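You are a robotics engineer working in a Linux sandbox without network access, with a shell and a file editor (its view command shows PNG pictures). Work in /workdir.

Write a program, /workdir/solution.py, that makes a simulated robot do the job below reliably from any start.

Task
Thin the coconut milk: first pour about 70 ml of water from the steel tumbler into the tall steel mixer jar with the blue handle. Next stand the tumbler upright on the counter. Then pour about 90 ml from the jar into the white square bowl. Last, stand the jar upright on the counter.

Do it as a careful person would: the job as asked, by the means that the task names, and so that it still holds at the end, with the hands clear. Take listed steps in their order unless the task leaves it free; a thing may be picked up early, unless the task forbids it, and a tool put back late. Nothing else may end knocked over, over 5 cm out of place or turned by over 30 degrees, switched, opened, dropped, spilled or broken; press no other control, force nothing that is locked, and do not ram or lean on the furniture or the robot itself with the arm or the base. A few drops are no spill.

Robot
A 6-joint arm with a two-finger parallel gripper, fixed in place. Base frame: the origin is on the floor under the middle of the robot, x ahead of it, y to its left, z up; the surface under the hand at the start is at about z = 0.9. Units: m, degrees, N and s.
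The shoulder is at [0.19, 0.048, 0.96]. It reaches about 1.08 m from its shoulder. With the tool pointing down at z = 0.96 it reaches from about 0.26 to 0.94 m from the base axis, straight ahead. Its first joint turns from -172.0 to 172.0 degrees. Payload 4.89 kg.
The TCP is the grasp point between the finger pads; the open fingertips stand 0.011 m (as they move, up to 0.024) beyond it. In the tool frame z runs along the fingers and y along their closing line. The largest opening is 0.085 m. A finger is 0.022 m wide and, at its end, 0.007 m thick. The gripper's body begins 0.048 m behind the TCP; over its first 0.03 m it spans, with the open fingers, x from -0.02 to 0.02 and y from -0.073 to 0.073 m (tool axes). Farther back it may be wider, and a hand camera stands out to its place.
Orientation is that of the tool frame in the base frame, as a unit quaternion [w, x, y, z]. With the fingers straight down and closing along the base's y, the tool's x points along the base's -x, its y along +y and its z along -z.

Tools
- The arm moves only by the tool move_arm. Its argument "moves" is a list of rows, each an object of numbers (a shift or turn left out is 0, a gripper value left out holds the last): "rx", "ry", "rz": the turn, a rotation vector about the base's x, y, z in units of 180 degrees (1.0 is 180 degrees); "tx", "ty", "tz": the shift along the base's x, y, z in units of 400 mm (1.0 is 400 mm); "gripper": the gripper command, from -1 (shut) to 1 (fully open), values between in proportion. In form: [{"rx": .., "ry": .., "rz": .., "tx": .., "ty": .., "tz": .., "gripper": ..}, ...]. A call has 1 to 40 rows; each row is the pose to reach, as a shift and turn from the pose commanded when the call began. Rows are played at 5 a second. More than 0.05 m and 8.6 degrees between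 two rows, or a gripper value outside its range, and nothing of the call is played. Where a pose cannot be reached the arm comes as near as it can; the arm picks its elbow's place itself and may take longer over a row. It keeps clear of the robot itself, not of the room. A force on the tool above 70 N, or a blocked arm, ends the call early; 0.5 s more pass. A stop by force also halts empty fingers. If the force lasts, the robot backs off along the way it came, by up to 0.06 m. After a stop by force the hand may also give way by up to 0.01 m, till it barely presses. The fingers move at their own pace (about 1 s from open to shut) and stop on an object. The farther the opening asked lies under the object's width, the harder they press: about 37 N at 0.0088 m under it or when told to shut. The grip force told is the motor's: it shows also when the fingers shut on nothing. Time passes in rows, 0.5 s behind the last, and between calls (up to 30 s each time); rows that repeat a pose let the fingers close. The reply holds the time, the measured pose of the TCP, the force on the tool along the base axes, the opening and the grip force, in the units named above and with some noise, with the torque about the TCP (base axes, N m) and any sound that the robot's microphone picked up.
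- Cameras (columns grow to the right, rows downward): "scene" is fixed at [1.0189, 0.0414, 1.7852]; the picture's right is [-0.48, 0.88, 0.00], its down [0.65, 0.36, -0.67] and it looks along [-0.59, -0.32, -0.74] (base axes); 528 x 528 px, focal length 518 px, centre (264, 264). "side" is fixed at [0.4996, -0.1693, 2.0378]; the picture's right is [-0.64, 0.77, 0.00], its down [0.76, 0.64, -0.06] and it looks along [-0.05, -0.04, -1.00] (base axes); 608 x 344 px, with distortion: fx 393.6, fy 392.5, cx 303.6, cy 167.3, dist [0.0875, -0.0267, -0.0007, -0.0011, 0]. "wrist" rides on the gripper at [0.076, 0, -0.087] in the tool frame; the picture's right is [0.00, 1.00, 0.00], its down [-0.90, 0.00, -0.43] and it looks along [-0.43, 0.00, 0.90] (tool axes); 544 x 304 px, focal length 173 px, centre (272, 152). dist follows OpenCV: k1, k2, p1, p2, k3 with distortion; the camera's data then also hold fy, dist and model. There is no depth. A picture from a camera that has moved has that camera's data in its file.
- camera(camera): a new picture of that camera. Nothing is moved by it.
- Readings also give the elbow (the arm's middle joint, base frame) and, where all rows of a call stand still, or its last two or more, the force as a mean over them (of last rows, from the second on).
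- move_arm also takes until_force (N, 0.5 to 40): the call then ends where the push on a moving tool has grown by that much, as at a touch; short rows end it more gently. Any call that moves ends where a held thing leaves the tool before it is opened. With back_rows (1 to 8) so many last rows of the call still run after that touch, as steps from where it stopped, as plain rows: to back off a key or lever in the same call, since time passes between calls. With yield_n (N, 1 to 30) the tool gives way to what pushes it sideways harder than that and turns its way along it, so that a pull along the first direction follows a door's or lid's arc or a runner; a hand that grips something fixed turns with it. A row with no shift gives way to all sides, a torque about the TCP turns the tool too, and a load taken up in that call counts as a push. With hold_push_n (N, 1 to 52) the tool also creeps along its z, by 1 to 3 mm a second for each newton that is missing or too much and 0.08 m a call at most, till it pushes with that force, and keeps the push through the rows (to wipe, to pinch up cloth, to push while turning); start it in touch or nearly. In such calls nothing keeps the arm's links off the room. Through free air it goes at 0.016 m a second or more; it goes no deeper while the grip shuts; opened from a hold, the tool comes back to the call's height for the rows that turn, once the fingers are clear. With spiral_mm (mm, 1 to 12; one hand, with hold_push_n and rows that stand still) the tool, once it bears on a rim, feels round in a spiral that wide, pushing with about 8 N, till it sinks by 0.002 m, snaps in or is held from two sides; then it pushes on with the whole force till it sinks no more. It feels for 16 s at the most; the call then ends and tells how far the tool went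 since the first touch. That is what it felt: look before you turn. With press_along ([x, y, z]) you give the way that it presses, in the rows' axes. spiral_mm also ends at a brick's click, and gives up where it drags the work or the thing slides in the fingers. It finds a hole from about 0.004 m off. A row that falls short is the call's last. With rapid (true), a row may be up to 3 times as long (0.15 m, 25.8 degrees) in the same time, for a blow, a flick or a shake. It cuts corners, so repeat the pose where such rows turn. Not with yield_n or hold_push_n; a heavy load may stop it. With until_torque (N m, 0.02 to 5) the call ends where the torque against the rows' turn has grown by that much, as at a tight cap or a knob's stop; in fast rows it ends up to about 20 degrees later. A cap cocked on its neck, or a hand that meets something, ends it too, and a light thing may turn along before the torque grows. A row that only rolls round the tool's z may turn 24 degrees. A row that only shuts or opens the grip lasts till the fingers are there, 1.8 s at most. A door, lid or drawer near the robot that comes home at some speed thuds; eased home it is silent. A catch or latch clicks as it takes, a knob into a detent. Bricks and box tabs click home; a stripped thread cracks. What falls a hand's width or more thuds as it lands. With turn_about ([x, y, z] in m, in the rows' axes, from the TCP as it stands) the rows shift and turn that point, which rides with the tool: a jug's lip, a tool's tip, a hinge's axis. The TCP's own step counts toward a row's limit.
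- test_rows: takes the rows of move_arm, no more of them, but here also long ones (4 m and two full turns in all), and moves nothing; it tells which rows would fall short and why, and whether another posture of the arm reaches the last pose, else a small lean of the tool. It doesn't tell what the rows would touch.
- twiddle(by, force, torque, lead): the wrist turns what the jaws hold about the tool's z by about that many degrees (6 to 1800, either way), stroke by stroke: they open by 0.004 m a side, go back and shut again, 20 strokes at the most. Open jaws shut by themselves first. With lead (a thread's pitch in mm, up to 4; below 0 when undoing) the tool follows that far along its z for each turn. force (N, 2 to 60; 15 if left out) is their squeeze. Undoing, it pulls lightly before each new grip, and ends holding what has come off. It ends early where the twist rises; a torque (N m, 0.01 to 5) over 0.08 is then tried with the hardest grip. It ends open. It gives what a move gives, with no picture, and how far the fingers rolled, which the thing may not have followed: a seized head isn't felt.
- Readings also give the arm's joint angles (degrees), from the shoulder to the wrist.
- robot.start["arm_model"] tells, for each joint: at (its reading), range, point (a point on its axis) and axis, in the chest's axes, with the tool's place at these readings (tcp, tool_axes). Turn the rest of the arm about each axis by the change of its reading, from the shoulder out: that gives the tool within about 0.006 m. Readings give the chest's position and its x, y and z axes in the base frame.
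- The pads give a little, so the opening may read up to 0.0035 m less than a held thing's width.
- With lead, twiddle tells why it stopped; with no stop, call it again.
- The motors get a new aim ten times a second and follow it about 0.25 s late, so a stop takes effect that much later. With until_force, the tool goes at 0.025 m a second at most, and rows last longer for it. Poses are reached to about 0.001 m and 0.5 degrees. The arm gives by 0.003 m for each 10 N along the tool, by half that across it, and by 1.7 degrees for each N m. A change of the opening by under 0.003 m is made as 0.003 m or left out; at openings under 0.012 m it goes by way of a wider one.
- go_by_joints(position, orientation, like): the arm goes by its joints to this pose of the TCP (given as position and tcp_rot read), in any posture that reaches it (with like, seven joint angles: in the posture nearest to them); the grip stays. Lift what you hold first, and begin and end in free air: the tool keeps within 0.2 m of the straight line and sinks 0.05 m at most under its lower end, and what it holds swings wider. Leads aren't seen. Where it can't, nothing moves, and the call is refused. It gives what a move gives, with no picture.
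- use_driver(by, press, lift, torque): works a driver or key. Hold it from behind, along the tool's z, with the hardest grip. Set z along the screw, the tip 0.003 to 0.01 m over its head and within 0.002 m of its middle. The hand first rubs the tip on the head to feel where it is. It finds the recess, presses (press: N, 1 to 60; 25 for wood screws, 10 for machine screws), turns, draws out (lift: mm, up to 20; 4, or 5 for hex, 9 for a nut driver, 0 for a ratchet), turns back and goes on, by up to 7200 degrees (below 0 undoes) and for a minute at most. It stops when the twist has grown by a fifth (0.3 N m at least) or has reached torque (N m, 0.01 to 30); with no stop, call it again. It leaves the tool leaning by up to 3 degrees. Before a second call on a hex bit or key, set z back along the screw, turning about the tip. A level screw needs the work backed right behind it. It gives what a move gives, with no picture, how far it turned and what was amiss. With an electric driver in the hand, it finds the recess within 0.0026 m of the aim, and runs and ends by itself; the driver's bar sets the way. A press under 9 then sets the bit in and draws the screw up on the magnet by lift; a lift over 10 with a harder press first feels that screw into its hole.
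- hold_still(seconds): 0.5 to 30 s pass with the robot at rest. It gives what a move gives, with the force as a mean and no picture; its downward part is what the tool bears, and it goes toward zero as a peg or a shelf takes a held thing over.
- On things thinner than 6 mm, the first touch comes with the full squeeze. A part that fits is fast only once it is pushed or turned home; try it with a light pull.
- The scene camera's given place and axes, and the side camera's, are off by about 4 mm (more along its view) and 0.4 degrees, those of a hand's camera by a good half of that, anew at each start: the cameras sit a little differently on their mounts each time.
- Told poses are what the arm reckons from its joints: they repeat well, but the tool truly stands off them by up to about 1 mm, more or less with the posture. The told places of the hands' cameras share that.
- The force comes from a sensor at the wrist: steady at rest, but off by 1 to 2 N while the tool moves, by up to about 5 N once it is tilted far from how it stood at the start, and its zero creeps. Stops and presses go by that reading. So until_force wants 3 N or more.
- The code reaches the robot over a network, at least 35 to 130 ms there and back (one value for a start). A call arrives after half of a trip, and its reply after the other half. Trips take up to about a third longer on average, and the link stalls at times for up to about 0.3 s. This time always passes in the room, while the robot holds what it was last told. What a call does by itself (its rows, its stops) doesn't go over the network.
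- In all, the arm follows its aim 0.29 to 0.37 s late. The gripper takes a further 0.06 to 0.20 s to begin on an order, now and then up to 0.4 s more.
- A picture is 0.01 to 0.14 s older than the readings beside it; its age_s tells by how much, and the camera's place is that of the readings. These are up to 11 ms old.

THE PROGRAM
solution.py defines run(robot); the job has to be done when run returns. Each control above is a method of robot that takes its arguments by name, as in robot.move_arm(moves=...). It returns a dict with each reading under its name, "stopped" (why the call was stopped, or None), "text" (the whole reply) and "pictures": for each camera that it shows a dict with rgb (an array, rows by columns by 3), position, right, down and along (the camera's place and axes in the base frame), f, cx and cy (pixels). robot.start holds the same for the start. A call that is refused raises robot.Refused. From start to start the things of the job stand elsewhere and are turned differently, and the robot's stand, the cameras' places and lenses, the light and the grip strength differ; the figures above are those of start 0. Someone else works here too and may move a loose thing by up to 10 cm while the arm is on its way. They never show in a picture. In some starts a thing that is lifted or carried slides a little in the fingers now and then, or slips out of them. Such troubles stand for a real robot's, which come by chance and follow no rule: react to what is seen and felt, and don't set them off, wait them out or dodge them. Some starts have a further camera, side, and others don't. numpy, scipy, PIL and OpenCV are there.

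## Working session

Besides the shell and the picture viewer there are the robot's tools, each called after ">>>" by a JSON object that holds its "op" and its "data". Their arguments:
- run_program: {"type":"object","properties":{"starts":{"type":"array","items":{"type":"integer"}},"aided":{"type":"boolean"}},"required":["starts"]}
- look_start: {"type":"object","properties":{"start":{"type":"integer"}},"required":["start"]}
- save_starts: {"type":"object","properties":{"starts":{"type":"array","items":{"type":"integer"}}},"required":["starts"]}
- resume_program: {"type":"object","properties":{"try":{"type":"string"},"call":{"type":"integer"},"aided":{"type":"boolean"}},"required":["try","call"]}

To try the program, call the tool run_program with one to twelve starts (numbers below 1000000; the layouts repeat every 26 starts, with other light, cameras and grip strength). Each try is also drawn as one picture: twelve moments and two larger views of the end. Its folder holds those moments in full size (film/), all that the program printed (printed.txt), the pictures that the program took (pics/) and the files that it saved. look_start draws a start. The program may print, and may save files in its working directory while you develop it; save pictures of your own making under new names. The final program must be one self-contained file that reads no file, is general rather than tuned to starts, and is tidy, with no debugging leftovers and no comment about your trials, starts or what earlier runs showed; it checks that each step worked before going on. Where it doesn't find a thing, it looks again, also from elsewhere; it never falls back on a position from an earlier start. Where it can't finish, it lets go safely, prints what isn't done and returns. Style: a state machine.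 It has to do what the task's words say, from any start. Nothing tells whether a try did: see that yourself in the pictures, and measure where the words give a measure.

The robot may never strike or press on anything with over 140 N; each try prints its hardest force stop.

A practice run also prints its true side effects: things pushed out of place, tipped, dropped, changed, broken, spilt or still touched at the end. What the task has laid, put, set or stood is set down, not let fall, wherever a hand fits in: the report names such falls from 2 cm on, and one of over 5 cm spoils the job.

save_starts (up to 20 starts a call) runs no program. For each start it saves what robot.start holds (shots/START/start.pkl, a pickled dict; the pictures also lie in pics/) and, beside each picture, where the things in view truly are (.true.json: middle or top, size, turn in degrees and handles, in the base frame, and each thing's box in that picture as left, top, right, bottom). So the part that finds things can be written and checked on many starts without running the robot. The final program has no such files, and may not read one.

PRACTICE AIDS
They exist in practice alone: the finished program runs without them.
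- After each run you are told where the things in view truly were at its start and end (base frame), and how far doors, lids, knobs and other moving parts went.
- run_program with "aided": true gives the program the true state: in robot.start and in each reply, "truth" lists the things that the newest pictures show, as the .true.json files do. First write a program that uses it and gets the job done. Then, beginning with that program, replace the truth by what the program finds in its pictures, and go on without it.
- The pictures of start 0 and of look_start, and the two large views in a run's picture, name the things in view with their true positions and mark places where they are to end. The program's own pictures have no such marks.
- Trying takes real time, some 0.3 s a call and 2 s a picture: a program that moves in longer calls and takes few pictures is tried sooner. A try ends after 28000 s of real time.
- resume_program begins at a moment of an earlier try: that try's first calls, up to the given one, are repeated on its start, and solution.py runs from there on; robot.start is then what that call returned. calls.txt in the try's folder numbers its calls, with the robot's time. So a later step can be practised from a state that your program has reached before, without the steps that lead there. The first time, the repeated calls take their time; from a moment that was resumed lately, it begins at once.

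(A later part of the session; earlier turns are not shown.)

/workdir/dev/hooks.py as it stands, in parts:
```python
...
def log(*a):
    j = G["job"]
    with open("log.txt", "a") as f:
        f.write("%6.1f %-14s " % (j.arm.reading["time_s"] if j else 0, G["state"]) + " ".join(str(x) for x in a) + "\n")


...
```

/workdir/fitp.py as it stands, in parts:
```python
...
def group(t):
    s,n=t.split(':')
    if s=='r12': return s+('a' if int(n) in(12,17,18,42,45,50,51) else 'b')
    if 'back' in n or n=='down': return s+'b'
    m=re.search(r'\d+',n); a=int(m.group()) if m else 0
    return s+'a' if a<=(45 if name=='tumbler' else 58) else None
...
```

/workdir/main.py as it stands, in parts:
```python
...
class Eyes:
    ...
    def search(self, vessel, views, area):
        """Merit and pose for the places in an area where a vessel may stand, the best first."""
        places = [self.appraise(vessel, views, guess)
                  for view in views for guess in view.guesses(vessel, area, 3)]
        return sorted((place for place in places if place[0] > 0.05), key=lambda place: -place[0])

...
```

>>> {"op": "run_program", "data": {"starts": [144,133,138,140,145,116,118,156,157,162,169,170]}}

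```text
start 144: the program ran to its end; ended at 414 s after 178 calls; force stops 0; side effects: none; picture: runs/039_start144/film.png
truly, at the start (base frame, m): steel tumbler middle [0.4, -0.626, 0.953], turned 24.0 degrees; mixer jar middle [0.449, -0.116, 1.008], turned 101.0 degrees; black granite counter top [0.8, -0.3, 0.9], turned -90.0 degrees; square bowl middle [0.741, -0.083, 0.932], turned -79.0 degrees
truly, at the end (base frame, m): steel tumbler middle [0.399, -0.626, 0.953], turned 25.0 degrees; mixer jar middle [0.443, -0.117, 1.008], turned 118.0 degrees; black granite counter top [0.8, -0.3, 0.9], turned -90.0 degrees; square bowl middle [0.741, -0.083, 0.932], turned -79.0 degrees
truly, parts that move: top right counter unit drawer slides from 0 (shut) to 475 (open) mm: 0 at the start, 0 to 0 on the way, 0 at the end
measure tumbler full 204.5 model 204.5 poured 0.0
measure tumbler full 204.5 model 130.5 poured 71.0
Poured about 71 ml from the tumbler into the jar; the tumbler stands upright.
measure jar full 519.8 model 519.8 poured 0.0
measure jar full 519.8 model 445.0 poured 74.8
Setback in 'aim': the jar has slid in the fingers.
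check_bowl jar full 517.5 model 445.0 poured 72.5
Setback in 'aim': the jar has slid in the fingers.
check_bowl jar full 515.7 model 445.0 poured 70.7
measure jar full 515.7 model 426.2 poured 89.5
check_bowl jar full 517.8 model 426.2 poured 91.6
Poured about 92 ml from the jar into the bowl; the jar stands upright.

start 133: the program ran to its end; ended at 264 s after 112 calls; force stops 0; side effects: none; picture: runs/039_start133/film.png
truly, at the start (base frame, m): steel tumbler middle [0.56, -0.69, 0.953], turned 32.0 degrees; mixer jar middle [0.533, -0.35, 1.008], turned 105.0 degrees; black granite counter top [0.85, -0.35, 0.9], turned -90.0 degrees; square bowl middle [0.791, -0.133, 0.932], turned -79.0 degrees
truly, at the end (base frame, m): steel tumbler middle [0.561, -0.69, 0.953], turned 29.0 degrees; mixer jar middle [0.531, -0.349, 1.008], turned 109.0 degrees; black granite counter top [0.85, -0.35, 0.9], turned -90.0 degrees; square bowl middle [0.791, -0.133, 0.932], turned -79.0 degrees
truly, parts that move: mixer speed dial turns from 0 (shut) to 105 (open) degrees: -0 at the start, -0 to -0 on the way, -0 at the end
measure tumbler full 198.5 model 198.5 poured 0.0
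measure tumbler full 198.5 model 125.0 poured 70.5
Poured about 70 ml from the tumbler into the jar; the tumbler stands upright.
measure jar full 514.5 model 514.5 poured 0.0
measure jar full 514.5 model 442.5 poured 72.0
measure jar full 514.5 model 426.5 poured 88.0
check_bowl jar full 512.0 model 426.5 poured 85.5
Poured about 86 ml from the jar into the bowl; the jar stands upright.

start 138: the program ran to its end; ended at 273 s after 124 calls; force stops 0; side effects: none; picture: runs/039_start138/film.png
truly, at the start (base frame, m): steel tumbler middle [0.539, -0.632, 0.953], turned 46.0 degrees; mixer jar middle [0.488, -0.16, 1.008], turned 125.0 degrees; black granite counter top [0.85, -0.3, 0.9], turned -90.0 degrees; square bowl middle [0.791, -0.083, 0.932], turned -79.0 degrees
truly, at the end (base frame, m): steel tumbler middle [0.538, -0.632, 0.953], turned 37.0 degrees; mixer jar middle [0.488, -0.161, 1.008], turned 131.0 degrees; black granite counter top [0.85, -0.3, 0.9], turned -90.0 degrees; square bowl middle [0.791, -0.083, 0.932], turned -79.0 degrees
truly, parts that move: mixer speed dial turns from 0 (shut) to 105 (open) degrees: -0 at the start, -0 to -0 on the way, -0 at the end
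Setback in 'lift': the tumbler has slid in the fingers.
measure tumbler full 159.0 model 159.0 poured 0.0
measure tumbler full 159.0 model 85.0 poured 71.0
Poured about 71 ml from the tumbler into the jar; the tumbler stands upright.
measure jar full 514.0 model 514.0 poured 0.0
measure jar full 514.0 model 430.0 poured 84.0
check_bowl jar full 514.7 model 430.0 poured 84.7
Poured about 85 ml from the jar into the bowl; the jar stands upright.

start 140: the program ran to its end; ended at 255 s after 106 calls; force stops 0; side effects: none; picture: runs/039_start140/film.png
truly, at the start (base frame, m): steel tumbler middle [0.556, -0.673, 0.953], turned -50.0 degrees; mixer jar middle [0.625, -0.401, 1.008], turned -41.0 degrees; black granite counter top [0.9, -0.4, 0.9], turned -90.0 degrees; square bowl middle [0.841, -0.183, 0.932], turned -79.0 degrees
truly, at the end (base frame, m): steel tumbler middle [0.556, -0.673, 0.953], turned -41.0 degrees; mixer jar middle [0.622, -0.403, 1.008], turned -43.0 degrees; black granite counter top [0.9, -0.4, 0.9], turned -90.0 degrees; square bowl middle [0.841, -0.183, 0.932], turned -79.0 degrees
truly, parts that move: top right counter unit drawer slides from 0 (shut) to 475 (open) mm: 0 at the start, 0 to 0 on the way, 0 at the end
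measure tumbler full 155.0 model 155.0 poured 0.0
measure tumbler full 155.0 model 78.0 poured 74.0
Poured about 74 ml from the tumbler into the jar; the tumbler stands upright.
measure jar full 504.0 model 504.0 poured 0.0
measure jar full 504.0 model 397.5 poured 106.5
check_bowl jar full 499.4 model 397.5 poured 102.0
Poured about 102 ml from the jar into the bowl; the jar stands upright.

start 145: the program ran to its end; ended at 282 s after 118 calls; force stops 0; side effects: none; picture: runs/039_start145/film.png
truly, at the start (base frame, m): steel tumbler middle [0.465, -0.65, 0.953], turned 37.0 degrees; mixer jar middle [0.438, -0.412, 1.008], turned 114.0 degrees; black granite counter top [0.85, -0.3, 0.9], turned -90.0 degrees; square bowl middle [0.791, -0.083, 0.932], turned -79.0 degrees
truly, at the end (base frame, m): steel tumbler middle [0.465, -0.649, 0.953], turned 26.0 degrees; mixer jar middle [0.437, -0.41, 1.008], turned 113.0 degrees; black granite counter top [0.85, -0.3, 0.9], turned -90.0 degrees; square bowl middle [0.791, -0.083, 0.932], turned -79.0 degrees
truly, parts that move: top right counter unit drawer slides from 0 (shut) to 475 (open) mm: 0 at the start, 0 to 0 on the way, 0 at the end; mixer speed dial turns from 0 (shut) to 105 (open) degrees: -0 at the start, -0 to -0 on the way, -0 at the end
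measure tumbler full 188.5 model 188.5 poured 0.0
measure tumbler full 188.5 model 116.0 poured 69.5
Poured about 70 ml from the tumbler into the jar; the tumbler stands upright.
measure jar full 509.5 model 509.5 poured 0.0
measure jar full 509.5 model 440.5 poured 69.0
measure jar full 509.5 model 409.0 poured 100.5
check_bowl jar full 513.0 model 409.0 poured 104.0
Poured about 104 ml from the jar into the bowl; the jar stands upright.

start 116: the program ran to its end; ended at 407 s after 171 calls; force stops 0; side effects: none; picture: runs/039_start116/film.png
truly, at the start (base frame, m): steel tumbler middle [0.348, -0.563, 0.953], turned 17.0 degrees; mixer jar middle [0.463, -0.264, 1.008], turned 99.0 degrees; black granite counter top [0.8, -0.35, 0.9], turned -90.0 degrees; square bowl middle [0.741, -0.133, 0.932], turned -79.0 degrees
truly, at the end (base frame, m): steel tumbler middle [0.348, -0.563, 0.953], turned 18.0 degrees; mixer jar middle [0.46, -0.268, 1.008], turned 105.0 degrees; black granite counter top [0.8, -0.35, 0.9], turned -90.0 degrees; square bowl middle [0.741, -0.133, 0.932], turned -79.0 degrees
truly, parts that move: top right counter unit drawer slides from 0 (shut) to 475 (open) mm: 0 at the start, 0 to 0 on the way, 0 at the end; right counter cupboard door turns from 0 (shut) to 108 (open) degrees: 0 at the start, 0 to 0 on the way, 0 at the end
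measure tumbler full 157.0 model 157.0 poured 0.0
measure tumbler full 157.0 model 83.5 poured 70.5
Poured about 70 ml from the tumbler into the jar; the tumbler stands upright.
measure jar full 513.5 model 513.5 poured 0.0
measure jar full 513.5 model 452.5 poured 61.0
measure jar full 513.5 model 435.8 poured 77.8
Setback in 'aim': the jar has slid in the fingers.
check_bowl jar full 508.4 model 435.8 poured 72.7
measure jar full 508.4 model 425.9 poured 82.5
measure jar full 508.4 model 420.9 poured 87.5
check_bowl jar full 507.0 model 420.9 poured 86.1
Poured about 86 ml from the jar into the bowl; the jar stands upright.

start 118: the program ran to its end; ended at 275 s after 112 calls; force stops 0; side effects: none; picture: runs/039_start118/film.png
truly, at the start (base frame, m): steel tumbler middle [0.4, -0.626, 0.953], turned 24.0 degrees; mixer jar middle [0.449, -0.116, 1.008], turned 101.0 degrees; black granite counter top [0.8, -0.3, 0.9], turned -90.0 degrees; square bowl middle [0.741, -0.083, 0.932], turned -79.0 degrees
truly, at the end (base frame, m): steel tumbler middle [0.4, -0.626, 0.953], turned 25.0 degrees; mixer jar middle [0.448, -0.118, 1.008], turned 107.0 degrees; black granite counter top [0.8, -0.3, 0.9], turned -90.0 degrees; square bowl middle [0.741, -0.083, 0.932], turned -79.0 degrees
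truly, parts that move: top right counter unit drawer slides from 0 (shut) to 475 (open) mm: 0 at the start, 0 to 0 on the way, 0 at the end
measure tumbler full 203.0 model 203.0 poured 0.0
measure tumbler full 203.0 model 133.0 poured 67.0
Poured about 67 ml from the tumbler into the jar; the tumbler stands upright.
measure jar full 513.5 model 513.5 poured 0.0
measure jar full 513.5 model 453.0 poured 60.5
measure jar full 513.5 model 425.5 poured 88.0
check_bowl jar full 508.6 model 425.5 poured 83.1
Poured about 83 ml from the jar into the bowl; the jar stands upright.

start 156: the program ran to its end; ended at 246 s after 108 calls; force stops 0; side effects: none; picture: runs/039_start156/film.png
truly, at the start (base frame, m): steel tumbler middle [0.487, -0.556, 0.953], turned -9.0 degrees; mixer jar middle [0.43, -0.236, 1.008], turned -175.0 degrees; black granite counter top [0.8, -0.35, 0.9], turned -90.0 degrees; square bowl middle [0.741, -0.133, 0.932], turned -79.0 degrees
truly, at the end (base frame, m): steel tumbler middle [0.487, -0.557, 0.953], turned -7.0 degrees; mixer jar middle [0.43, -0.236, 1.008], turned -175.0 degrees; black granite counter top [0.8, -0.35, 0.9], turned -90.0 degrees; square bowl middle [0.741, -0.133, 0.932], turned -79.0 degrees
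truly, parts that move: mixer speed dial turns from 0 (shut) to 105 (open) degrees: -0 at the start, -0 to -0 on the way, -0 at the end
measure tumbler full 174.5 model 174.5 poured 0.0
measure tumbler full 174.5 model 102.0 poured 69.5
Poured about 70 ml from the tumbler into the jar; the tumbler stands upright.
measure jar full 512.0 model 512.0 poured 0.0
measure jar full 512.0 model 427.0 poured 85.0
check_bowl jar full 513.4 model 427.0 poured 86.4
Poured about 86 ml from the jar into the bowl; the jar stands upright.

start 157: the program ran to its end; ended at 313 s after 133 calls; force stops 0; side effects: none; picture: runs/039_start157/film.png
truly, at the start (base frame, m): steel tumbler middle [0.57, -0.71, 0.953], turned 50.0 degrees; mixer jar middle [0.52, -0.414, 1.008], turned -107.0 degrees; black granite counter top [0.85, -0.35, 0.9], turned -90.0 degrees; square bowl middle [0.791, -0.133, 0.932], turned -79.0 degrees
truly, at the end (base frame, m): steel tumbler middle [0.565, -0.709, 0.953], turned 52.0 degrees; mixer jar middle [0.519, -0.416, 1.008], turned -111.0 degrees; black granite counter top [0.85, -0.35, 0.9], turned -90.0 degrees; square bowl middle [0.791, -0.133, 0.932], turned -79.0 degrees
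truly, parts that move: mixer speed dial turns from 0 (shut) to 105 (open) degrees: -0 at the start, -0 to -0 on the way, -0 at the end; socket switch turns from -8 (shut) to 8 (open) degrees: 8 at the start, 8 to 8 on the way, 8 at the end; mixer reset button slides from 0 (shut) to 3 (open) mm: -0 at the start, -0 to -0 on the way, -0 at the end
measure tumbler full 150.5 model 150.5 poured 0.0
measure tumbler full 150.5 model 73.5 poured 74.0
Poured about 74 ml from the tumbler into the jar; the tumbler stands upright.
Setback in 'lift': the jar has slid in the fingers.
measure jar full 519.0 model 519.0 poured 0.0
measure jar full 519.0 model 450.0 poured 69.0
measure jar full 519.0 model 432.5 poured 86.5
check_bowl jar full 519.7 model 432.5 poured 87.2
Poured about 87 ml from the jar into the bowl; the jar stands upright.

start 162: the program ran to its end; ended at 270 s after 112 calls; force stops 0; side effects: none; picture: runs/039_start162/film.png
truly, at the start (base frame, m): steel tumbler middle [0.581, -0.625, 0.953], turned -23.0 degrees; mixer jar middle [0.627, -0.414, 1.008], turned 53.0 degrees; black granite counter top [0.9, -0.3, 0.9], turned -90.0 degrees; square bowl middle [0.841, -0.083, 0.932], turned -79.0 degrees
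truly, at the end (base frame, m): steel tumbler middle [0.58, -0.625, 0.953], turned -23.0 degrees; mixer jar middle [0.626, -0.413, 1.008], turned 56.0 degrees; black granite counter top [0.9, -0.3, 0.9], turned -90.0 degrees; square bowl middle [0.841, -0.083, 0.932], turned -79.0 degrees
truly, parts that move: top right counter unit drawer slides from 0 (shut) to 475 (open) mm: 0 at the start, 0 to 0 on the way, 0 at the end; mixer speed dial turns from 0 (shut) to 105 (open) degrees: -0 at the start, -0 to -0 on the way, -0 at the end; second right counter unit drawer slides from 0 (shut) to 475 (open) mm: 0 at the start, 0 to 0 on the way, 0 at the end
measure tumbler full 190.5 model 190.5 poured 0.0
measure tumbler full 190.5 model 118.5 poured 69.0
Poured about 69 ml from the tumbler into the jar; the tumbler stands upright.
measure jar full 515.5 model 515.5 poured 0.0
measure jar full 515.5 model 433.5 poured 82.0
measure jar full 515.5 model 425.0 poured 90.5
check_bowl jar full 513.4 model 425.0 poured 88.4
Poured about 88 ml from the jar into the bowl; the jar stands upright.

start 169: the program ran to its end; ended at 284 s after 114 calls; force stops 0; side effects: none; picture: runs/039_start169/film.png
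truly, at the start (base frame, m): steel tumbler middle [0.617, -0.794, 0.953], turned -27.0 degrees; mixer jar middle [0.582, -0.471, 1.008], turned -1.0 degrees; black granite counter top [0.85, -0.4, 0.9], turned -90.0 degrees; square bowl middle [0.791, -0.183, 0.932], turned -79.0 degrees
truly, at the end (base frame, m): steel tumbler middle [0.617, -0.795, 0.953], turned -28.0 degrees; mixer jar middle [0.582, -0.472, 1.008], turned 2.0 degrees; black granite counter top [0.85, -0.4, 0.9], turned -90.0 degrees; square bowl middle [0.791, -0.183, 0.932], turned -79.0 degrees
truly, parts that move: mixer speed dial turns from 0 (shut) to 105 (open) degrees: -0 at the start, -0 to -0 on the way, -0 at the end; mixer reset button slides from 0 (shut) to 3 (open) mm: -0 at the start, -0 to -0 on the way, -0 at the end; socket switch turns from -8 (shut) to 8 (open) degrees: 8 at the start, 8 to 8 on the way, 8 at the end; second right counter unit drawer slides from 0 (shut) to 475 (open) mm: 0 at the start, 0 to 0 on the way, 0 at the end; kitchen scale tare button slides from 0 (shut) to 2 (open) mm: -0 at the start, -0 to -0 on the way, -0 at the end
measure tumbler full 179.0 model 179.0 poured 0.0
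measure tumbler full 179.0 model 105.5 poured 70.5
Poured about 70 ml from the tumbler into the jar; the tumbler stands upright.
measure jar full 506.0 model 506.0 poured 0.0
measure jar full 506.0 model 426.0 poured 80.0
measure jar full 506.0 model 413.0 poured 93.0
check_bowl jar full 509.5 model 413.0 poured 96.5
Poured about 96 ml from the jar into the bowl; the jar stands upright.

start 170: the program ran to its end; ended at 239 s after 104 calls; force stops 0; side effects: none; picture: runs/039_start170/film.png
truly, at the start (base frame, m): steel tumbler middle [0.4, -0.626, 0.953], turned 24.0 degrees; mixer jar middle [0.449, -0.116, 1.008], turned 101.0 degrees; black granite counter top [0.8, -0.3, 0.9], turned -90.0 degrees; square bowl middle [0.741, -0.083, 0.932], turned -79.0 degrees
truly, at the end (base frame, m): steel tumbler middle [0.4, -0.626, 0.953], turned 25.0 degrees; mixer jar middle [0.448, -0.117, 1.008], turned 106.0 degrees; black granite counter top [0.8, -0.3, 0.9], turned -90.0 degrees; square bowl middle [0.741, -0.083, 0.932], turned -79.0 degrees
truly, parts that move: top right counter unit drawer slides from 0 (shut) to 475 (open) mm: 0 at the start, 0 to 0 on the way, 0 at the end
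measure tumbler full 160.5 model 160.5 poured 0.0
measure tumbler full 160.5 model 85.5 poured 72.0
Poured about 72 ml from the tumbler into the jar; the tumbler stands upright.
measure jar full 515.8 model 515.8 poured 0.0
measure jar full 515.8 model 428.8 poured 87.0
check_bowl jar full 512.2 model 428.8 poured 83.5
Poured about 84 ml from the jar into the bowl; the jar stands upright.
```

```bash
cd /workdir; for s in 140 145; do echo == $s; grep -n -A200 "plan .*done" runs/039_start$s/log.txt | awk '/schedule content [45]/ {f=1} f' | cut -c1-170 | head -70; done
```

```text
== 140
88- 169.4 tip            schedule content 504.0 missing 90.0 from 53.6 brim 60.6 [61.44 63.08 63.73 63.9  56.56]
89- 171.7 tip            SLOW call: 7 rows, 46 s
90- 171.7 tip            #30 follow sup 0.43 d [ 0.1 -0.7  1.3] [-0.41  0.12  0.  ] tilt 61.55 gap 0.0048 31.9 F [6.3, -2.0, -10.1]
91- 176.1 tip            SLOW call: 7 rows, 187 s
92- 176.1 tip            #31 follow sup 0.44 d [-0.3 -0.6  0.5] [ 0.42 -0.8  -0.  ] tilt 62.22 gap 0.0048 32.0 F [6.2, -1.3, -10.0]
93- 179.7 tip            SLOW call: 7 rows, 186 s
94- 179.7 tip            #32 follow sup 0.47 d [ 0.1 -0.6  0.5] [ 0.38 -0.99  0.  ] tilt 63.15 gap 0.0048 31.4 F [6.0, -1.6, -9.2]
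95- 183.4 tip            SLOW call: 7 rows, 198 s
96- 185.4 tip            SLOW call: 7 rows, 103 s
97- 185.4 tip            done cpu 5.2 full 504.0 model 429.3 poured 0.0
98- 188.8 measure        SLOW call: 13 rows, 54 s
99- 195.5 measure        #33 follow sup 0.44 d [ 1.   1.3 -1.1] [-0.2   1.62  0.24] tilt 1.63 gap 0.0043 31.7 F [0.4, 0.3, -11.2]
100- 195.5 measure        #33 follow sup 0.41 d [ 0.2 -4.6 -1.2] [-0.68 -0.24 -0.  ] tilt 1.79 gap 0.0043 31.7 F [0.4, 0.3, -11.2]
101- 195.5 measure        #34 follow sup 0.42 d [-1.9 -0.6  0.6] [-0.47  0.05  0.  ] tilt 1.80 gap 0.0043 31.7 F [0.4, 0.3, -11.2]
102- 195.5 measure        #34 follow sup 0.41 d [ 0.3 -4.5 -1.2] [-0.67 -0.21  0.  ] tilt 1.81 gap 0.0043 31.7 F [0.4, 0.3, -11.2]
103- 195.5 measure        #35 follow sup 0.45 d [ 1.7  0.5 -0.9] [ 0.57 -0.32  0.29] tilt 1.36 gap 0.0043 31.7 F [0.4, 0.3, -11.2]
104- 195.5 measure        #35 follow sup 0.43 d [ 2.  -4.2 -2.2] [-0.04 -0.56  0.29] tilt 1.31 gap 0.0043 31.7 F [0.4, 0.3, -11.2]
105- 195.5 measure        #33 shore jar 407.5 ml sup 0.48
106- 195.5 measure        #34 shore jar 389.5 ml sup 0.40
107- 195.5 measure        #35 shore jar 410.0 ml sup 0.50
108- 206.2 measure        #36 follow sup 0.46 d [0.3 0.  0. ] [-0.    0.05 -0.  ] tilt 1.41 gap 0.0043 31.1 F [0.8, 0.2, -11.1]
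109- 206.2 measure        #36 follow sup 0.42 d [ 0.1 -4.7 -1.2] [-0.7  -0.24 -0.  ] tilt 1.80 gap 0.0043 31.1 F [0.8, 0.2, -11.1]
110- 206.2 measure        #37 follow sup 0.42 d [-2.  -0.7  0.8] [-0.62  0.26  0.  ] tilt 1.82 gap 0.0043 31.1 F [0.8, 0.2, -11.1]
111- 206.2 measure        #37 follow sup 0.42 d [ 0.1 -4.7 -1.1] [-0.66 -0.28 -0.  ] tilt 1.74 gap 0.0043 31.1 F [0.8, 0.2, -11.1]
112- 206.2 measure        #38 follow sup 0.42 d [ 0.4 -0.1 -0.5] [-0.04  0.25 -0.  ] tilt 1.99 gap 0.0043 31.1 F [0.8, 0.2, -11.1]
113- 206.2 measure        #38 follow sup 0.41 d [ 0.6 -4.8 -1.6] [-0.71 -0.   -0.  ] tilt 2.02 gap 0.0043 31.1 F [0.8, 0.2, -11.1]
114- 206.2 measure        #36 shore jar 408.0 ml sup 0.51
115- 206.2 measure        #37 shore jar 392.5 ml sup 0.42
116- 206.2 measure        #38 shore jar 397.5 ml sup 0.42
117- 217.6 measure        #39 follow sup 0.44 d [ 0.7  0.3 -0.5] [ 0.83 -0.8   0.28] tilt 1.05 gap 0.0043 31.6 F [0.5, 0.0, -11.2]
118- 217.6 measure        #39 follow sup 0.42 d [ 0.1 -4.7 -1.1] [-0.7  -0.23 -0.  ] tilt 1.80 gap 0.0043 31.6 F [0.5, 0.0, -11.2]
119- 217.6 measure        #40 follow sup 0.43 d [-0.9 -0.1  1. ] [-0.84  0.66  0.  ] tilt 1.86 gap 0.0043 31.6 F [0.5, 0.0, -11.2]
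120- 217.6 measure        #40 follow sup 0.42 d [ 0.2 -4.7 -1.1] [-0.68 -0.26 -0.  ] tilt 1.77 gap 0.0043 31.6 F [0.5, 0.0, -11.2]
121- 217.6 measure        #41 follow sup 0.44 d [-0.  -0.1 -0.1] [0.01 0.01 0.  ] tilt 1.87 gap 0.0043 31.6 F [0.5, 0.0, -11.2]
122- 217.6 measure        #41 follow sup 0.42 d [ 0.2 -4.8 -1.2] [-0.68 -0.18  0.3 ] tilt 1.84 gap 0.0043 31.6 F [0.5, 0.0, -11.2]
123- 217.6 measure        #39 shore jar 412.5 ml sup 0.47
124- 217.6 measure        #40 shore jar 391.5 ml sup 0.39
125- 217.6 measure        #41 shore jar 391.0 ml sup 0.41
126- 217.6 measure        done cpu 26.9 full 504.0 model 397.5 poured 106.5
127- 230.5 bring_back     done cpu 0.0 
128- 230.5 set_down       #42 follow sup 0.43 d [ 1.   1.8 -1.3] [ 0.33 -0.12  0.  ] tilt 0.35 gap 0.0043 31.3 F [0.3, 0.1, -11.3]
129- 230.5 set_down       #42 follow sup 0.43 d [ 1.5 -2.9 -2.6] [-0.42 -0.22 -0.  ] tilt 0.30 gap 0.0043 31.3 F [0.3, 0.1, -11.3]
130- 237.5 set_down       done cpu 3.5 landed dz -1.6 F [-0.7, -0.3, -8.4]
131- 241.8 release        done cpu 0.0 
132- 241.8 check_standing #43 sight jar moved 4.1 sup 0.65 [ 0.602  -0.3879  1.115 ] mount [ 0.3471 -0.9675  1.4216] [0. 0. 0.]
133- 241.8 check_standing done cpu 1.2 
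134- 247.7 check_bowl     #44 sight bowl moved 0.8 sup 0.52 [ 0.8408 -0.1847  0.958 ] mount [ 0.1546 -0.8501  1.4243] [0. 0. 0.]
135- 247.7 check_bowl     #44 shore bowl 100.0 ml sup 0.71
136- 247.7 check_bowl     done cpu 1.2 full 499.4 model 397.5 poured 102.0
137- 247.7 review         done cpu 0.0 
138- 254.8 retire         done cpu 0.0 
== 145
89- 170.0 tip            schedule content 509.5 missing 90.0 from 53.4 brim 60.4 [61.26 62.89 63.55 63.71 56.37]
90- 172.2 tip            SLOW call: 7 rows, 80 s
91- 172.2 tip            #32 follow sup 0.55 d [ 0.2  0.3 -0.9] [0.24 0.01 0.  ] tilt 61.26 gap 0.005 26.9 F [-1.5, 0.2, -13.7]
92- 175.9 tip            SLOW call: 7 rows, 128 s
93- 175.9 tip            #33 follow sup 0.53 d [-0.1 -0.2 -0.5] [ 0.   -0.17  0.  ] tilt 62.72 gap 0.005 27.2 F [-2.3, 0.7, -13.8]
94- 179.7 tip            SLOW call: 7 rows, 207 s
95- 179.7 tip            #34 follow sup 0.54 d [-0.1  0.6 -0.3] [ 0.15 -0.1   0.  ] tilt 63.54 gap 0.005 27.2 F [-1.9, 0.5, -13.4]
96- 183.3 tip            SLOW call: 7 rows, 181 s
97- 185.3 tip            SLOW call: 7 rows, 88 s
98- 185.3 tip            done cpu 5.4 full 509.5 model 434.8 poured 0.0
99- 188.6 measure        SLOW call: 13 rows, 73 s
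100- 194.4 measure        #35 follow sup 0.45 d [-0.8 -0.6 -2.1] [1.07 1.16 0.  ] tilt 1.58 gap 0.005 26.9 F [-0.2, -0.4, -11.3]
101- 194.4 measure        #35 follow sup 0.46 d [ 0.1 -2.4 -3.4] [2.11 1.07 0.35] tilt 1.78 gap 0.005 26.9 F [-0.2, -0.4, -11.3]
102- 194.4 measure        #36 follow sup 0.47 d [-0.1 -0.1 -0.1] [ 0.14 -0.17 -0.  ] tilt 1.78 gap 0.005 26.9 F [-0.2, -0.4, -11.3]
103- 194.4 measure        #36 follow sup 0.45 d [-0.4 -2.4 -2.6] [1.95 1.01 0.35] tilt 1.63 gap 0.005 26.9 F [-0.2, -0.4, -11.3]
104- 194.4 measure        #37 follow sup 0.47 d [-0.1  0.   0.2] [-0.08  0.16 -0.  ] tilt 1.82 gap 0.005 26.9 F [-0.2, -0.4, -11.3]
105- 194.4 measure        #37 follow sup 0.46 d [-0.1 -2.4 -3.3] [2.15 1.08 0.35] tilt 1.82 gap 0.005 26.9 F [-0.2, -0.4, -11.3]
106- 194.4 measure        #35 shore jar 440.5 ml sup 0.70
107- 194.4 measure        #36 shore jar 440.5 ml sup 0.67
108- 194.4 measure        #37 shore jar 442.0 ml sup 0.68
109- 194.4 measure        done cpu 9.6 full 509.5 model 440.5 poured 69.0
110- 210.3 aim            SLOW call: 12 rows, 44 s
111- 210.3 aim            #38 follow sup 0.56 d [0.7 0.3 1.8] [ 0.23 -1.39 -0.  ] tilt 54.28 gap 0.005 27.1 F [-1.4, 0.4, -13.3]
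112- 210.3 aim            #38 follow sup 0.55 d [ 0.8 -2.2 -1.5] [ 2.37 -0.29  0.  ] tilt 54.31 gap 0.005 27.1 F [-1.4, 0.4, -13.3]
113- 210.3 aim            #38 misses free 0.03 sup 0.92 [-0.001  0.004  0.   ]
114- 214.4 aim            SLOW call: 2 rows, 106 s
115- 214.4 aim            done cpu 3.2 
116- 214.4 tip            schedule content 440.5 missing 21.0 from 55.7 brim 62.7 [64.84 56.37]
117- 217.3 tip            SLOW call: 7 rows, 67 s
118- 219.4 tip            SLOW call: 7 rows, 43 s
119- 219.4 tip            done cpu 0.2 full 509.5 model 423.1 poured 69.0
120- 222.7 measure        SLOW call: 13 rows, 36 s
121- 228.5 measure        #39 follow sup 0.44 d [-2.4 -0.3 -0.6] [0.58 0.89 0.  ] tilt 1.06 gap 0.005 27.0 F [-0.1, -1.1, -11.2]
122- 228.5 measure        #39 follow sup 0.43 d [-1.2 -2.5 -3. ] [3.18 0.6  0.  ] tilt 1.20 gap 0.005 27.0 F [-0.1, -1.1, -11.2]
123- 228.5 measure        #40 follow sup 0.46 d [ 0.9  0.  -0.9] [0.03 0.16 0.35] tilt 1.21 gap 0.005 27.0 F [-0.1, -1.1, -11.2]
124- 228.5 measure        #40 follow sup 0.43 d [-1.2 -2.6 -3. ] [3.13 0.63 0.34] tilt 1.20 gap 0.005 27.0 F [-0.1, -1.1, -11.2]
125- 228.5 measure        #41 follow sup 0.46 d [-0.5 -0.   1. ] [-0.53  0.12  0.  ] tilt 1.17 gap 0.005 27.0 F [-0.1, -1.1, -11.2]
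126- 228.5 measure        #41 follow sup 0.43 d [-1.7 -2.5 -2.2] [3.04 0.51 0.  ] tilt 1.05 gap 0.005 27.0 F [-0.1, -1.1, -11.2]
127- 228.5 measure        #39 shore jar 409.0 ml sup 0.67
128- 228.5 measure        #40 shore jar 414.0 ml sup 0.66
129- 228.5 measure        #41 shore jar 403.0 ml sup 0.59
130- 239.9 measure        #42 follow sup 0.46 d [-0.   0.4  0.1] [ 0.35 -0.03  0.  ] tilt 1.21 gap 0.005 27.2 F [-0.1, -1.1, -10.9]
131- 239.9 measure        #42 follow sup 0.44 d [-1.4 -2.5 -2.9] [ 3.15  0.67 -0.34] tilt 1.24 gap 0.005 27.2 F [-0.1, -1.1, -10.9]
132- 239.9 measure        #43 follow sup 0.46 d [-0. -0.  0.] [ 0.05 -0.02 -0.  ] tilt 1.21 gap 0.005 27.2 F [-0.1, -1.1, -10.9]
133- 239.9 measure        #43 follow sup 0.43 d [-1.  -2.5 -3.1] [3.07 0.67 0.34] tilt 1.20 gap 0.005 27.2 F [-0.1, -1.1, -10.9]
134- 239.9 measure        #44 follow sup 0.46 d [0. 0. 0.] [-0.07  0.07  0.  ] tilt 1.26 gap 0.005 27.2 F [-0.1, -1.1, -10.9]
135- 239.9 measure        #44 follow sup 0.43 d [-1.3 -2.6 -3. ] [3.18 0.63 0.34] tilt 1.23 gap 0.005 27.2 F [-0.1, -1.1, -10.9]
136- 239.9 measure        #42 shore jar 408.0 ml sup 0.65
137- 239.9 measure        #43 shore jar 409.0 ml sup 0.68
138- 239.9 measure        #44 shore jar 410.5 ml sup 0.64
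139- 239.9 measure        done cpu 19.0 full 509.5 model 409.0 poured 100.5
140- 261.2 bring_back     done cpu 0.1 
141- 261.2 set_down       #45 follow sup 0.44 d [ 3.   0.7 -1. ] [ 0.61 -0.06  0.  ] tilt 0.62 gap 0.005 27.4 F [-0.1, -0.3, -11.5]
142- 261.2 set_down       #45 follow sup 0.44 d [ 1.8 -1.2 -2.7] [3.1  0.95 0.35] tilt 0.31 gap 0.005 27.4 F [-0.1, -0.3, -11.5]
143- 267.9 set_down       done cpu 3.4 landed dz -1.1 F [-0.3, -0.3, -8.6]
144- 271.2 release        done cpu 0.0 
145- 271.2 check_standing #46 sight jar moved 1.9 sup 0.59 [ 0.4486 -0.4333  1.115 ] mount [-0.5616 -0.6779  5.2434] [0. 0. 0.]
146- 271.2 check_standing done cpu 1.1 
147- 276.4 check_bowl     #47 sight bowl moved 0.6 sup 0.59 [ 0.7914 -0.0842  0.958 ] mount [-0.5698 -0.6834  5.2308] [0. 0. 0.]
148- 276.4 check_bowl     #47 shore bowl 105.5 ml sup 0.84
149- 276.4 check_bowl     done cpu 1.2 full 513.0 model 409.0 poured 104.0
150- 276.4 review         done cpu 0.0 
151- 282.3 retire         done cpu 0.0 
```

```bash
cd /workdir && cat f_dips.py; cat t_amounts.py
```

```text
import glob,re,numpy as np
D=[]
for f in sorted(glob.glob('runs/037*/printed.txt')):
    regrip=False
    for l in open(f):
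        if 'check_bowl' in l: regrip=True
        m=re.match(r'DIP dwell (\d) excess (\d+) content (\S+) from (\S+) peak (\S+) got (\S+)',l)
        if m:
            if not regrip: D.append([int(f.split('start')[1].split('/')[0])]+list(map(float,m.groups())))
            regrip=False
D=np.array(D)
if __name__=='__main__':
  for k in sorted({(d[1],d[2]) for d in D}):
    S=D[(D[:,1]==k[0])&(D[:,2]==k[1])]; S=S[np.argsort(-S[:,3])]
    print(k,'n',len(S),'mean %.1f sd %.1f'%(S[:,-1].mean(),S[:,-1].std(ddof=1)),[(int(c),round(g)) for c,g in S[:,[3,-1]]])
  from main import *
  from scipy.optimize import least_squares
  J=Jar(); RAMP=Pour.RAMP
  def pred(d,w,m):
    J.weir,J.meniscus=w,m
    a,p=d[4]*DEG,d[5]*DEG
    return J.outflow(d[3],np.concatenate([a+(p-a)*RAMP,[p]*int(d[1]),p+(a-p)*RAMP]))
  for dw in (0,3):
    S=D[D[:,1]==dw]
    P=np.array([pred(d,0.0058,-0.0015) for d in S]); e=S[:,-1]-P
    print(dw,'err mean %.1f sd %.1f'%(e.mean(),e.std()),'fit on content',np.polyfit(S[:,3]-440,e,1),'resid',(e-np.polyval(np.polyfit(S[:,3]-440,e,1),S[:,3]-440)).std(),{k:P[S[:,2]==k].mean().round(1) for k in set(S[:,2])})
import glob,re,sys
for f in sorted(glob.glob('runs/0*/log.txt')):
    run=f.split('/')[1]
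    if int(run[:3])<int(sys.argv[1]): continue
    out=[];on=False
    for l in open(f):
        m=re.search(r'schedule content (\S+) missing (\S+) from \S+ brim (\S+) \[(.*)\]',l)
        if m:
            on=float(m.group(1))>280
            if on: out.append('\n     C%s M%s aim[%s] [%s]'%(m.group(1),m.group(2),aim,' '.join(m.group(4).split()[:3])))
        m=re.search(r'(tip|aim) +#\d+ follow sup (\S+) d \[.*?\] \[ *(\S+) +(\S+) .*gap \S+ (\S+)',l)
        if m and m.group(1)=='aim' and l.split()[2]==globals().get('lastn'): pass
        elif m and m.group(1)=='aim': lastn=l.split()[2]; aim='%s %s %sN'%(m.group(3),m.group(4),m.group(5))
        elif m and on: out.append('sag %s'%m.group(4))
        m=re.search(r'(measure|check_amount) +done.*poured (\S+)',l)
        if m and on: out.append('-> %s'%m.group(2))
        m=re.search(r'shore bowl (\S+)',l)
        if m: out.append('BOWL %.0f'%(float(m.group(1))+(9.4 if int(run[:3])<29 else 0)))
    if out: print(run,*out)
```

```bash
cd /workdir && python3 t_amounts.py 38; python3 f_dips.py
```

```text
038_start130 
     C509.5 M90.0 aim[0.94 -1.78 25.1N] [61.26 62.89 63.55] sag 0.01 sag 0.01 sag 0.03 -> 84.8 BOWL 86
038_start131 
     C508.5 M90.0 aim[0.36 -2.06 22.2N] [61.29 62.93 63.58] sag -0.08 sag -0.32 sag -0.48 -> 69.5 
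     C439.0 M20.5 aim[0.38 -1.91 22.9N] [64.86 56.41] -> 85.5 BOWL 86
038_start132 
     C512.5 M90.0 aim[0.1 -1.82 36.6N] [61.16 62.79 63.44] sag 0.41 sag 0.38 sag 0.21 -> 75.5 
     C437.0 M14.5 aim[-0.05 -2.06 36.4N] [64.55 56.27] -> 92.5 BOWL 98
038_start134 
     C506.0 M90.0 aim[2.82 -1.28 31.8N] [61.37 63.01 63.66] sag 0.14 sag 0.11 sag -0.05 -> 87.5 BOWL 88
038_start135 
     C506.0 M90.0 aim[0.44 -2.03 21.3N] [61.37 63.01 63.66] sag -0.15 sag -0.18 sag 0.2 -> 78.5 
     C427.5 M11.5 aim[0.45 -1.91 21.1N] [64.68 56.49] -> 92.0 BOWL 100
038_start136 
     C515.5 M90.0 aim[-2.88 -3.18 29.6N] [61.07 62.69 63.34] sag -0.21 sag -0.2 sag -0.02 -> 61.0 
     C454.5 M29.0 aim[-0.95 -1.17 29.8N] [64.78 56.17] -> 79.5 
     C436.0 M10.5 aim[0.23 -1.36 29.5N] [64.31 56.17] -> 98.5 BOWL 92
038_start137 
     C515.0 M90.0 aim[3.1 -2.29 19.5N] [61.08 62.71 63.36] sag -0.17 sag -0.11 sag 0.14 -> 89.0 BOWL 78
038_start139 
     C513.0 M90.0 aim[-1.83 -2.31 30.7N] [61.15 62.78 63.43] sag 0.75 sag 0.36 sag 0.43 -> 70.0 
     C443.0 M20.0 aim[-0.51 -1.16 29.9N] [64.69 56.25] -> 86.5 BOWL 92
038_start141 
     C508.5 M90.0 aim[0.53 -2.1 30.1N] [61.29 62.93 63.58] sag 0.16 sag 0.22 sag 0.12 -> 76.0 
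     C432.5 M14.0 aim[0.15 -1.54 30.0N] [64.68 56.41] -> 92.0 BOWL 95
038_start142 
     C521.5 M90.0 aim[-1.63 -2.07 29.5N] [60.88 62.49 63.14] sag 0.51 sag 0.14 sag 0.22 -> 79.5 
     C442.0 M10.5 aim[-0.1 -0.89 30.0N] [64.1 55.97] -> 83.0 BOWL 78
038_start143 
     C514.5 M90.0 aim[-4.2 -2.24 21.8N] [61.1 62.73 63.38] sag 0.27 sag 0.66 sag 0.34 -> 64.0 BOWL 56 
     C450.5 M31.2 aim[-3.15 -1.88 23.0N] [65.04 56.38] -> 86.0 BOWL 91
038_start144 
     C511.5 M90.0 aim[-0.69 -4.16 18.4N] [61.19 62.83 63.48] sag -0.93 sag -0.67 sag -0.78 -> 75.5 BOWL 78 BOWL 78 
     C436.0 M12.5 aim[0.08 -3.24 18.3N] [64.45 56.24] -> 91.5 BOWL 94
039_start116 
     C513.5 M90.0 aim[-3.21 -5.69 17.1N] [61.13 62.76 63.41] sag 0.4 sag 0.1 sag -0.51 -> 61.0 
     C452.5 M29.0 aim[-2.49 -3.58 16.6N] [64.85 56.24] -> 77.8 BOWL 70 
     C435.8 M17.3 aim[-2.65 -4.53 16.5N] [64.78 56.41] -> 82.5 
     C425.9 M7.5 aim[-1.94 -3.45 16.8N] [64.41 56.41] -> 87.5 BOWL 86
039_start118 
     C513.5 M90.0 aim[-3.31 -1.97 24.1N] [61.13 62.76 63.41] sag 0.06 sag 0.15 sag 0.16 -> 60.5 
     C453.0 M29.5 aim[0.05 -1.23 23.9N] [64.86 56.24] -> 88.0 BOWL 81
039_start133 
     C514.5 M90.0 aim[-2.18 -1.68 36.7N] [61.1 62.73 63.38] sag -0.74 sag 0.09 sag -0.7 -> 72.0 
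     C442.5 M18.0 aim[-0.22 -1.69 36.3N] [64.59 56.2] -> 88.0 BOWL 84
039_start138 
     C514.0 M90.0 aim[-0.17 -0.98 31.4N] [61.11 62.74 63.39] sag -0.32 sag -1.08 sag -0.04 -> 84.0 BOWL 85
039_start140 
     C504.0 M90.0 aim[0.42 -1.92 31.6N] [61.44 63.08 63.73] sag 0.12 sag -0.8 sag -0.99 -> 106.5 BOWL 100
039_start144 
     C519.8 M90.0 aim[-3.32 -3.32 18.1N] [60.93 62.55 63.2] sag -0.21 sag -0.54 sag -0.66 -> 74.8 BOWL 72 BOWL 70 
     C445.0 M19.3 aim[-2. -2.48 19.0N] [64.58 56.16] -> 89.5 BOWL 92
039_start145 
     C509.5 M90.0 aim[0.13 -1.47 27.2N] [61.26 62.89 63.55] sag 0.01 sag -0.17 sag -0.1 -> 69.0 
     C440.5 M21.0 aim[0.23 -1.39 27.1N] [64.84 56.37] -> 100.5 BOWL 106
039_start156 
     C512.0 M90.0 aim[0.87 -1.69 37.1N] [61.18 62.81 63.46] sag -0.28 sag 0.09 sag -0.13 -> 85.0 BOWL 87
039_start157 
     C519.0 M90.0 aim[0.12 -1.49 33.7N] [60.96 62.58 63.22] sag 0.01 sag -0.31 sag -0.48 -> 69.0 
     C450.0 M21.0 aim[-0.05 -1.49 33.9N] [64.5 56.05] -> 86.5 BOWL 88
039_start162 
     C515.5 M90.0 aim[-2.14 -3.55 23.4N] [61.07 62.69 63.34] sag -0.25 sag -0.32 sag -0.49 -> 82.0 
     C433.5 M8.0 aim[-0.88 -1.01 23.2N] [64.19 56.17] -> 90.5 BOWL 88
039_start169 
     C506.0 M90.0 aim[-1.45 -1.69 38.8N] [61.37 63.01 63.66] sag -0.12 sag -0.09 sag -0.1 -> 80.0 
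     C426.0 M10.0 aim[0.07 -1.33 39.8N] [64.61 56.49] -> 93.0 BOWL 98
039_start170 
     C515.8 M90.0 aim[-0.47 -2.23 35.0N] [61.06 62.68 63.33] sag 0.25 sag 0.19 sag 0.25 -> 87.0 BOWL 82
(np.float64(0.0), np.float64(45.0)) n 11 mean 6.9 sd 5.6 [(516, 11), (489, 4), (483, 2), (479, -2), (466, 4), (463, 5), (461, 5), (458, 6), (458, 8), (423, 15), (418, 17)]
(np.float64(0.0), np.float64(70.0)) n 9 mean 11.4 sd 3.6 [(515, 11), (508, 16), (501, 10), (501, 14), (481, 6), (477, 7), (473, 16), (457, 9), (442, 13)]
(np.float64(0.0), np.float64(95.0)) n 10 mean 20.1 sd 7.5 [(518, 21), (511, 13), (511, 14), (499, 12), (498, 16), (495, 14), (477, 26), (476, 31), (470, 22), (443, 32)]
(np.float64(3.0), np.float64(35.0)) n 11 mean 5.8 sd 3.9 [(511, 4), (508, 8), (504, 4), (502, 11), (485, 12), (481, 1), (480, 3), (462, 5), (458, 1), (452, 8), (450, 8)]
(np.float64(3.0), np.float64(55.0)) n 11 mean 12.9 sd 7.4 [(515, 4), (513, 14), (507, 9), (504, 8), (492, 12), (491, 14), (487, 10), (481, 12), (474, 8), (457, 18), (449, 32)]
(np.float64(3.0), np.float64(75.0)) n 12 mean 23.2 sd 6.3 [(518, 27), (509, 20), (498, 16), (497, 18), (497, 39), (486, 20), (485, 24), (483, 24), (482, 18), (451, 21), (448, 29), (445, 22)]
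0 err mean 1.2 sd 5.7 fit on content [-0.11331994  5.63892945] resid 4.812839051192079 {np.float64(45.0): np.float64(4.1), np.float64(70.0): np.float64(10.6), np.float64(95.0): np.float64(20.3)}
3 err mean -0.1 sd 5.8 fit on content [-0.06840224  2.98364657] resid 5.556151713817008 {np.float64(75.0): np.float64(23.3), np.float64(35.0): np.float64(5.6), np.float64(55.0): np.float64(13.2)}
```

```bash
cd /workdir && cat > _a.py <<'EOF'
import glob,re,sys,numpy as np
R=[]
for f in sorted(glob.glob('runs/03[89]*/log.txt')):
    run=f.split('/')[1]; slow=[]; cur=None
    for l in open(f):
        m=re.search(r' aim +SLOW call: (\d+) rows, (\d+)',l)
        if m: slow.append((int(m.group(1)),int(m.group(2))))
        m=re.search(r'schedule content (\S+) missing (\S+)',l)
        if m: cur=dict(run=run,c=float(m.group(1)),miss=float(m.group(2)),slow=slow,tip=[]); slow=[]
        m=re.search(r' tip +SLOW call: (\d+) rows, (\d+)',l)
        if m: cur['tip'].append(int(m.group(2)))
        m=re.search(r'tip +done.*model (\S+)',l)
        if m: cur['exp']=cur['c']-float(m.group(1))
        m=re.search(r'measure +done.*model (\S+)',l)
        if m and cur and 'exp' in cur: cur['got']=cur['c']-float(m.group(1)); R.append(cur); cur=None
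for r in R:
    if r['c']>280: print(r['run'],r['c'],'exp %.1f got %.1f err %+.1f'%(r['exp'],r['got'],r['got']-r['exp']),r['slow'],r['tip'])
EOF
python3 _a.py; sed -n 85,110p runs/039_start145/calls.txt | cut -c1-200
```

```text
038_start130 509.5 exp 74.7 got 84.7 err +10.0 [(2, 110)] [102, 130, 158, 155, 98]
038_start131 508.5 exp 74.7 got 69.5 err -5.2 [(2, 62)] [87, 83, 157, 155, 82]
038_start131 439.0 exp 17.0 got 16.0 err -1.0 [(12, 37), (2, 116)] [67, 64]
038_start132 512.5 exp 74.7 got 75.5 err +0.8 [(2, 119)] [73, 173, 184, 173, 130]
038_start132 437.0 exp 12.0 got 17.0 err +5.0 [(2, 44)] [31, 36]
038_start134 506.0 exp 74.7 got 87.5 err +12.8 [(2, 59)] [94, 146, 147, 171, 78]
038_start135 506.0 exp 74.7 got 78.5 err +3.8 [(2, 39)] [60, 136, 174, 165, 74]
038_start135 427.5 exp 9.5 got 13.5 err +4.0 [(12, 50), (2, 88)] [46, 43]
038_start136 515.5 exp 74.7 got 61.0 err -13.7 [(2, 52)] [63, 111, 142, 167, 77]
038_start136 454.5 exp 24.1 got 18.5 err -5.6 [(12, 81), (2, 48)] [60, 50]
038_start136 436.0 exp 8.7 got 19.0 err +10.3 [] [47, 32]
038_start137 515.0 exp 74.7 got 89.0 err +14.3 [(2, 43)] [64, 100, 150, 179, 81]
038_start139 513.0 exp 74.7 got 70.0 err -4.7 [(2, 48)] [104, 91, 148, 157, 85]
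038_start139 443.0 exp 16.6 got 16.5 err -0.1 [(12, 31), (2, 41)] [42, 31]
038_start141 508.5 exp 74.7 got 76.0 err +1.3 [(2, 107)] [66, 94, 153, 153, 79]
038_start141 432.5 exp 11.6 got 16.0 err +4.4 [(12, 71), (2, 101)] [56, 46]
038_start142 521.5 exp 74.7 got 79.5 err +4.8 [(2, 31)] [42, 150, 143, 135, 73]
038_start142 442.0 exp 8.7 got 3.5 err -5.2 [(12, 31), (2, 53)] [108, 76]
038_start143 514.5 exp 74.7 got 64.0 err -10.7 [(3, 101)] [69, 118, 140, 145, 126]
038_start143 450.5 exp 25.9 got 27.3 err +1.4 [] [33, 40]
038_start144 511.5 exp 74.7 got 75.5 err +0.8 [(2, 48)] [66, 78, 139, 156, 83]
038_start144 436.0 exp 10.3 got 14.0 err +3.7 [] []
039_start116 513.5 exp 74.7 got 61.0 err -13.7 [(3, 36)] [67, 110, 168, 184, 103]
039_start116 452.5 exp 24.1 got 16.7 err -7.4 [] [72, 73]
039_start116 435.8 exp 14.4 got 9.9 err -4.5 [] [31]
039_start116 425.9 exp 6.2 got 5.0 err -1.2 [] [32]
039_start118 513.5 exp 74.7 got 60.5 err -14.2 [(12, 36), (2, 77)] [90, 90, 195, 179, 91]
039_start118 453.0 exp 24.5 got 27.5 err +3.0 [(12, 31), (2, 63)] [56, 48]
039_start133 514.5 exp 74.7 got 72.0 err -2.7 [(2, 35)] [78, 116, 178, 192, 105]
039_start133 442.5 exp 14.9 got 16.0 err +1.1 [(2, 60)] [64, 81]
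039_start138 514.0 exp 74.7 got 84.0 err +9.3 [(12, 60), (2, 50)] [70, 141, 192, 188, 80]
039_start140 504.0 exp 74.7 got 106.5 err +31.8 [] [46, 187, 186, 198, 103]
039_start144 519.8 exp 74.8 got 74.8 err +0.0 [(3, 80)] [67, 142, 192, 176, 87]
039_start144 445.0 exp 16.0 got 18.8 err +2.8 [(12, 41)] [32, 38]
039_start145 509.5 exp 74.7 got 69.0 err -5.7 [(2, 92)] [80, 128, 207, 181, 88]
039_start145 440.5 exp 17.4 got 31.5 err +14.1 [(12, 44), (2, 106)] [67, 43]
039_start156 512.0 exp 74.7 got 85.0 err +10.3 [(12, 38), (2, 117)] [78, 231, 187, 164, 69]
039_start157 519.0 exp 74.7 got 69.0 err -5.7 [(12, 51), (2, 67)] [105, 116, 193, 181, 94]
039_start157 450.0 exp 17.4 got 17.5 err +0.1 [(2, 48)] [44, 42]
039_start162 515.5 exp 74.7 got 82.0 err +7.3 [(2, 48)] [68, 104, 188, 188, 109]
039_start162 433.5 exp 6.6 got 8.5 err +1.9 [(12, 47), (2, 43)] [75, 63]
039_start169 506.0 exp 74.7 got 80.0 err +5.3 [(12, 31)] [46, 99, 174, 202, 99]
039_start169 426.0 exp 8.3 got 13.0 err +4.7 [(2, 58)] [65, 74]
039_start170 515.8 exp 74.8 got 87.0 err +12.2 [(12, 31), (2, 95)] [69, 164, 190, 172, 84]
85 191.9 s move_arm
86 194.4 s hold_still
87 194.5 s camera
88 197.4 s camera
89 200.7 s camera
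90 207.2 s move_arm
91 210.3 s move_arm
92 210.4 s camera
93 214.4 s move_arm
94 217.3 s move_arm
95 219.4 s move_arm
96 222.7 s move_arm
97 225.9 s move_arm
98 228.5 s hold_still
99 228.5 s camera
100 232.2 s camera
101 234.4 s camera
102 239.9 s hold_still
103 240.0 s camera
104 243.5 s camera
105 246.9 s camera
106 256.2 s move_arm
107 261.2 s move_arm
108 261.3 s camera
109 265.9 s move_arm
110 267.9 s move_arm
```

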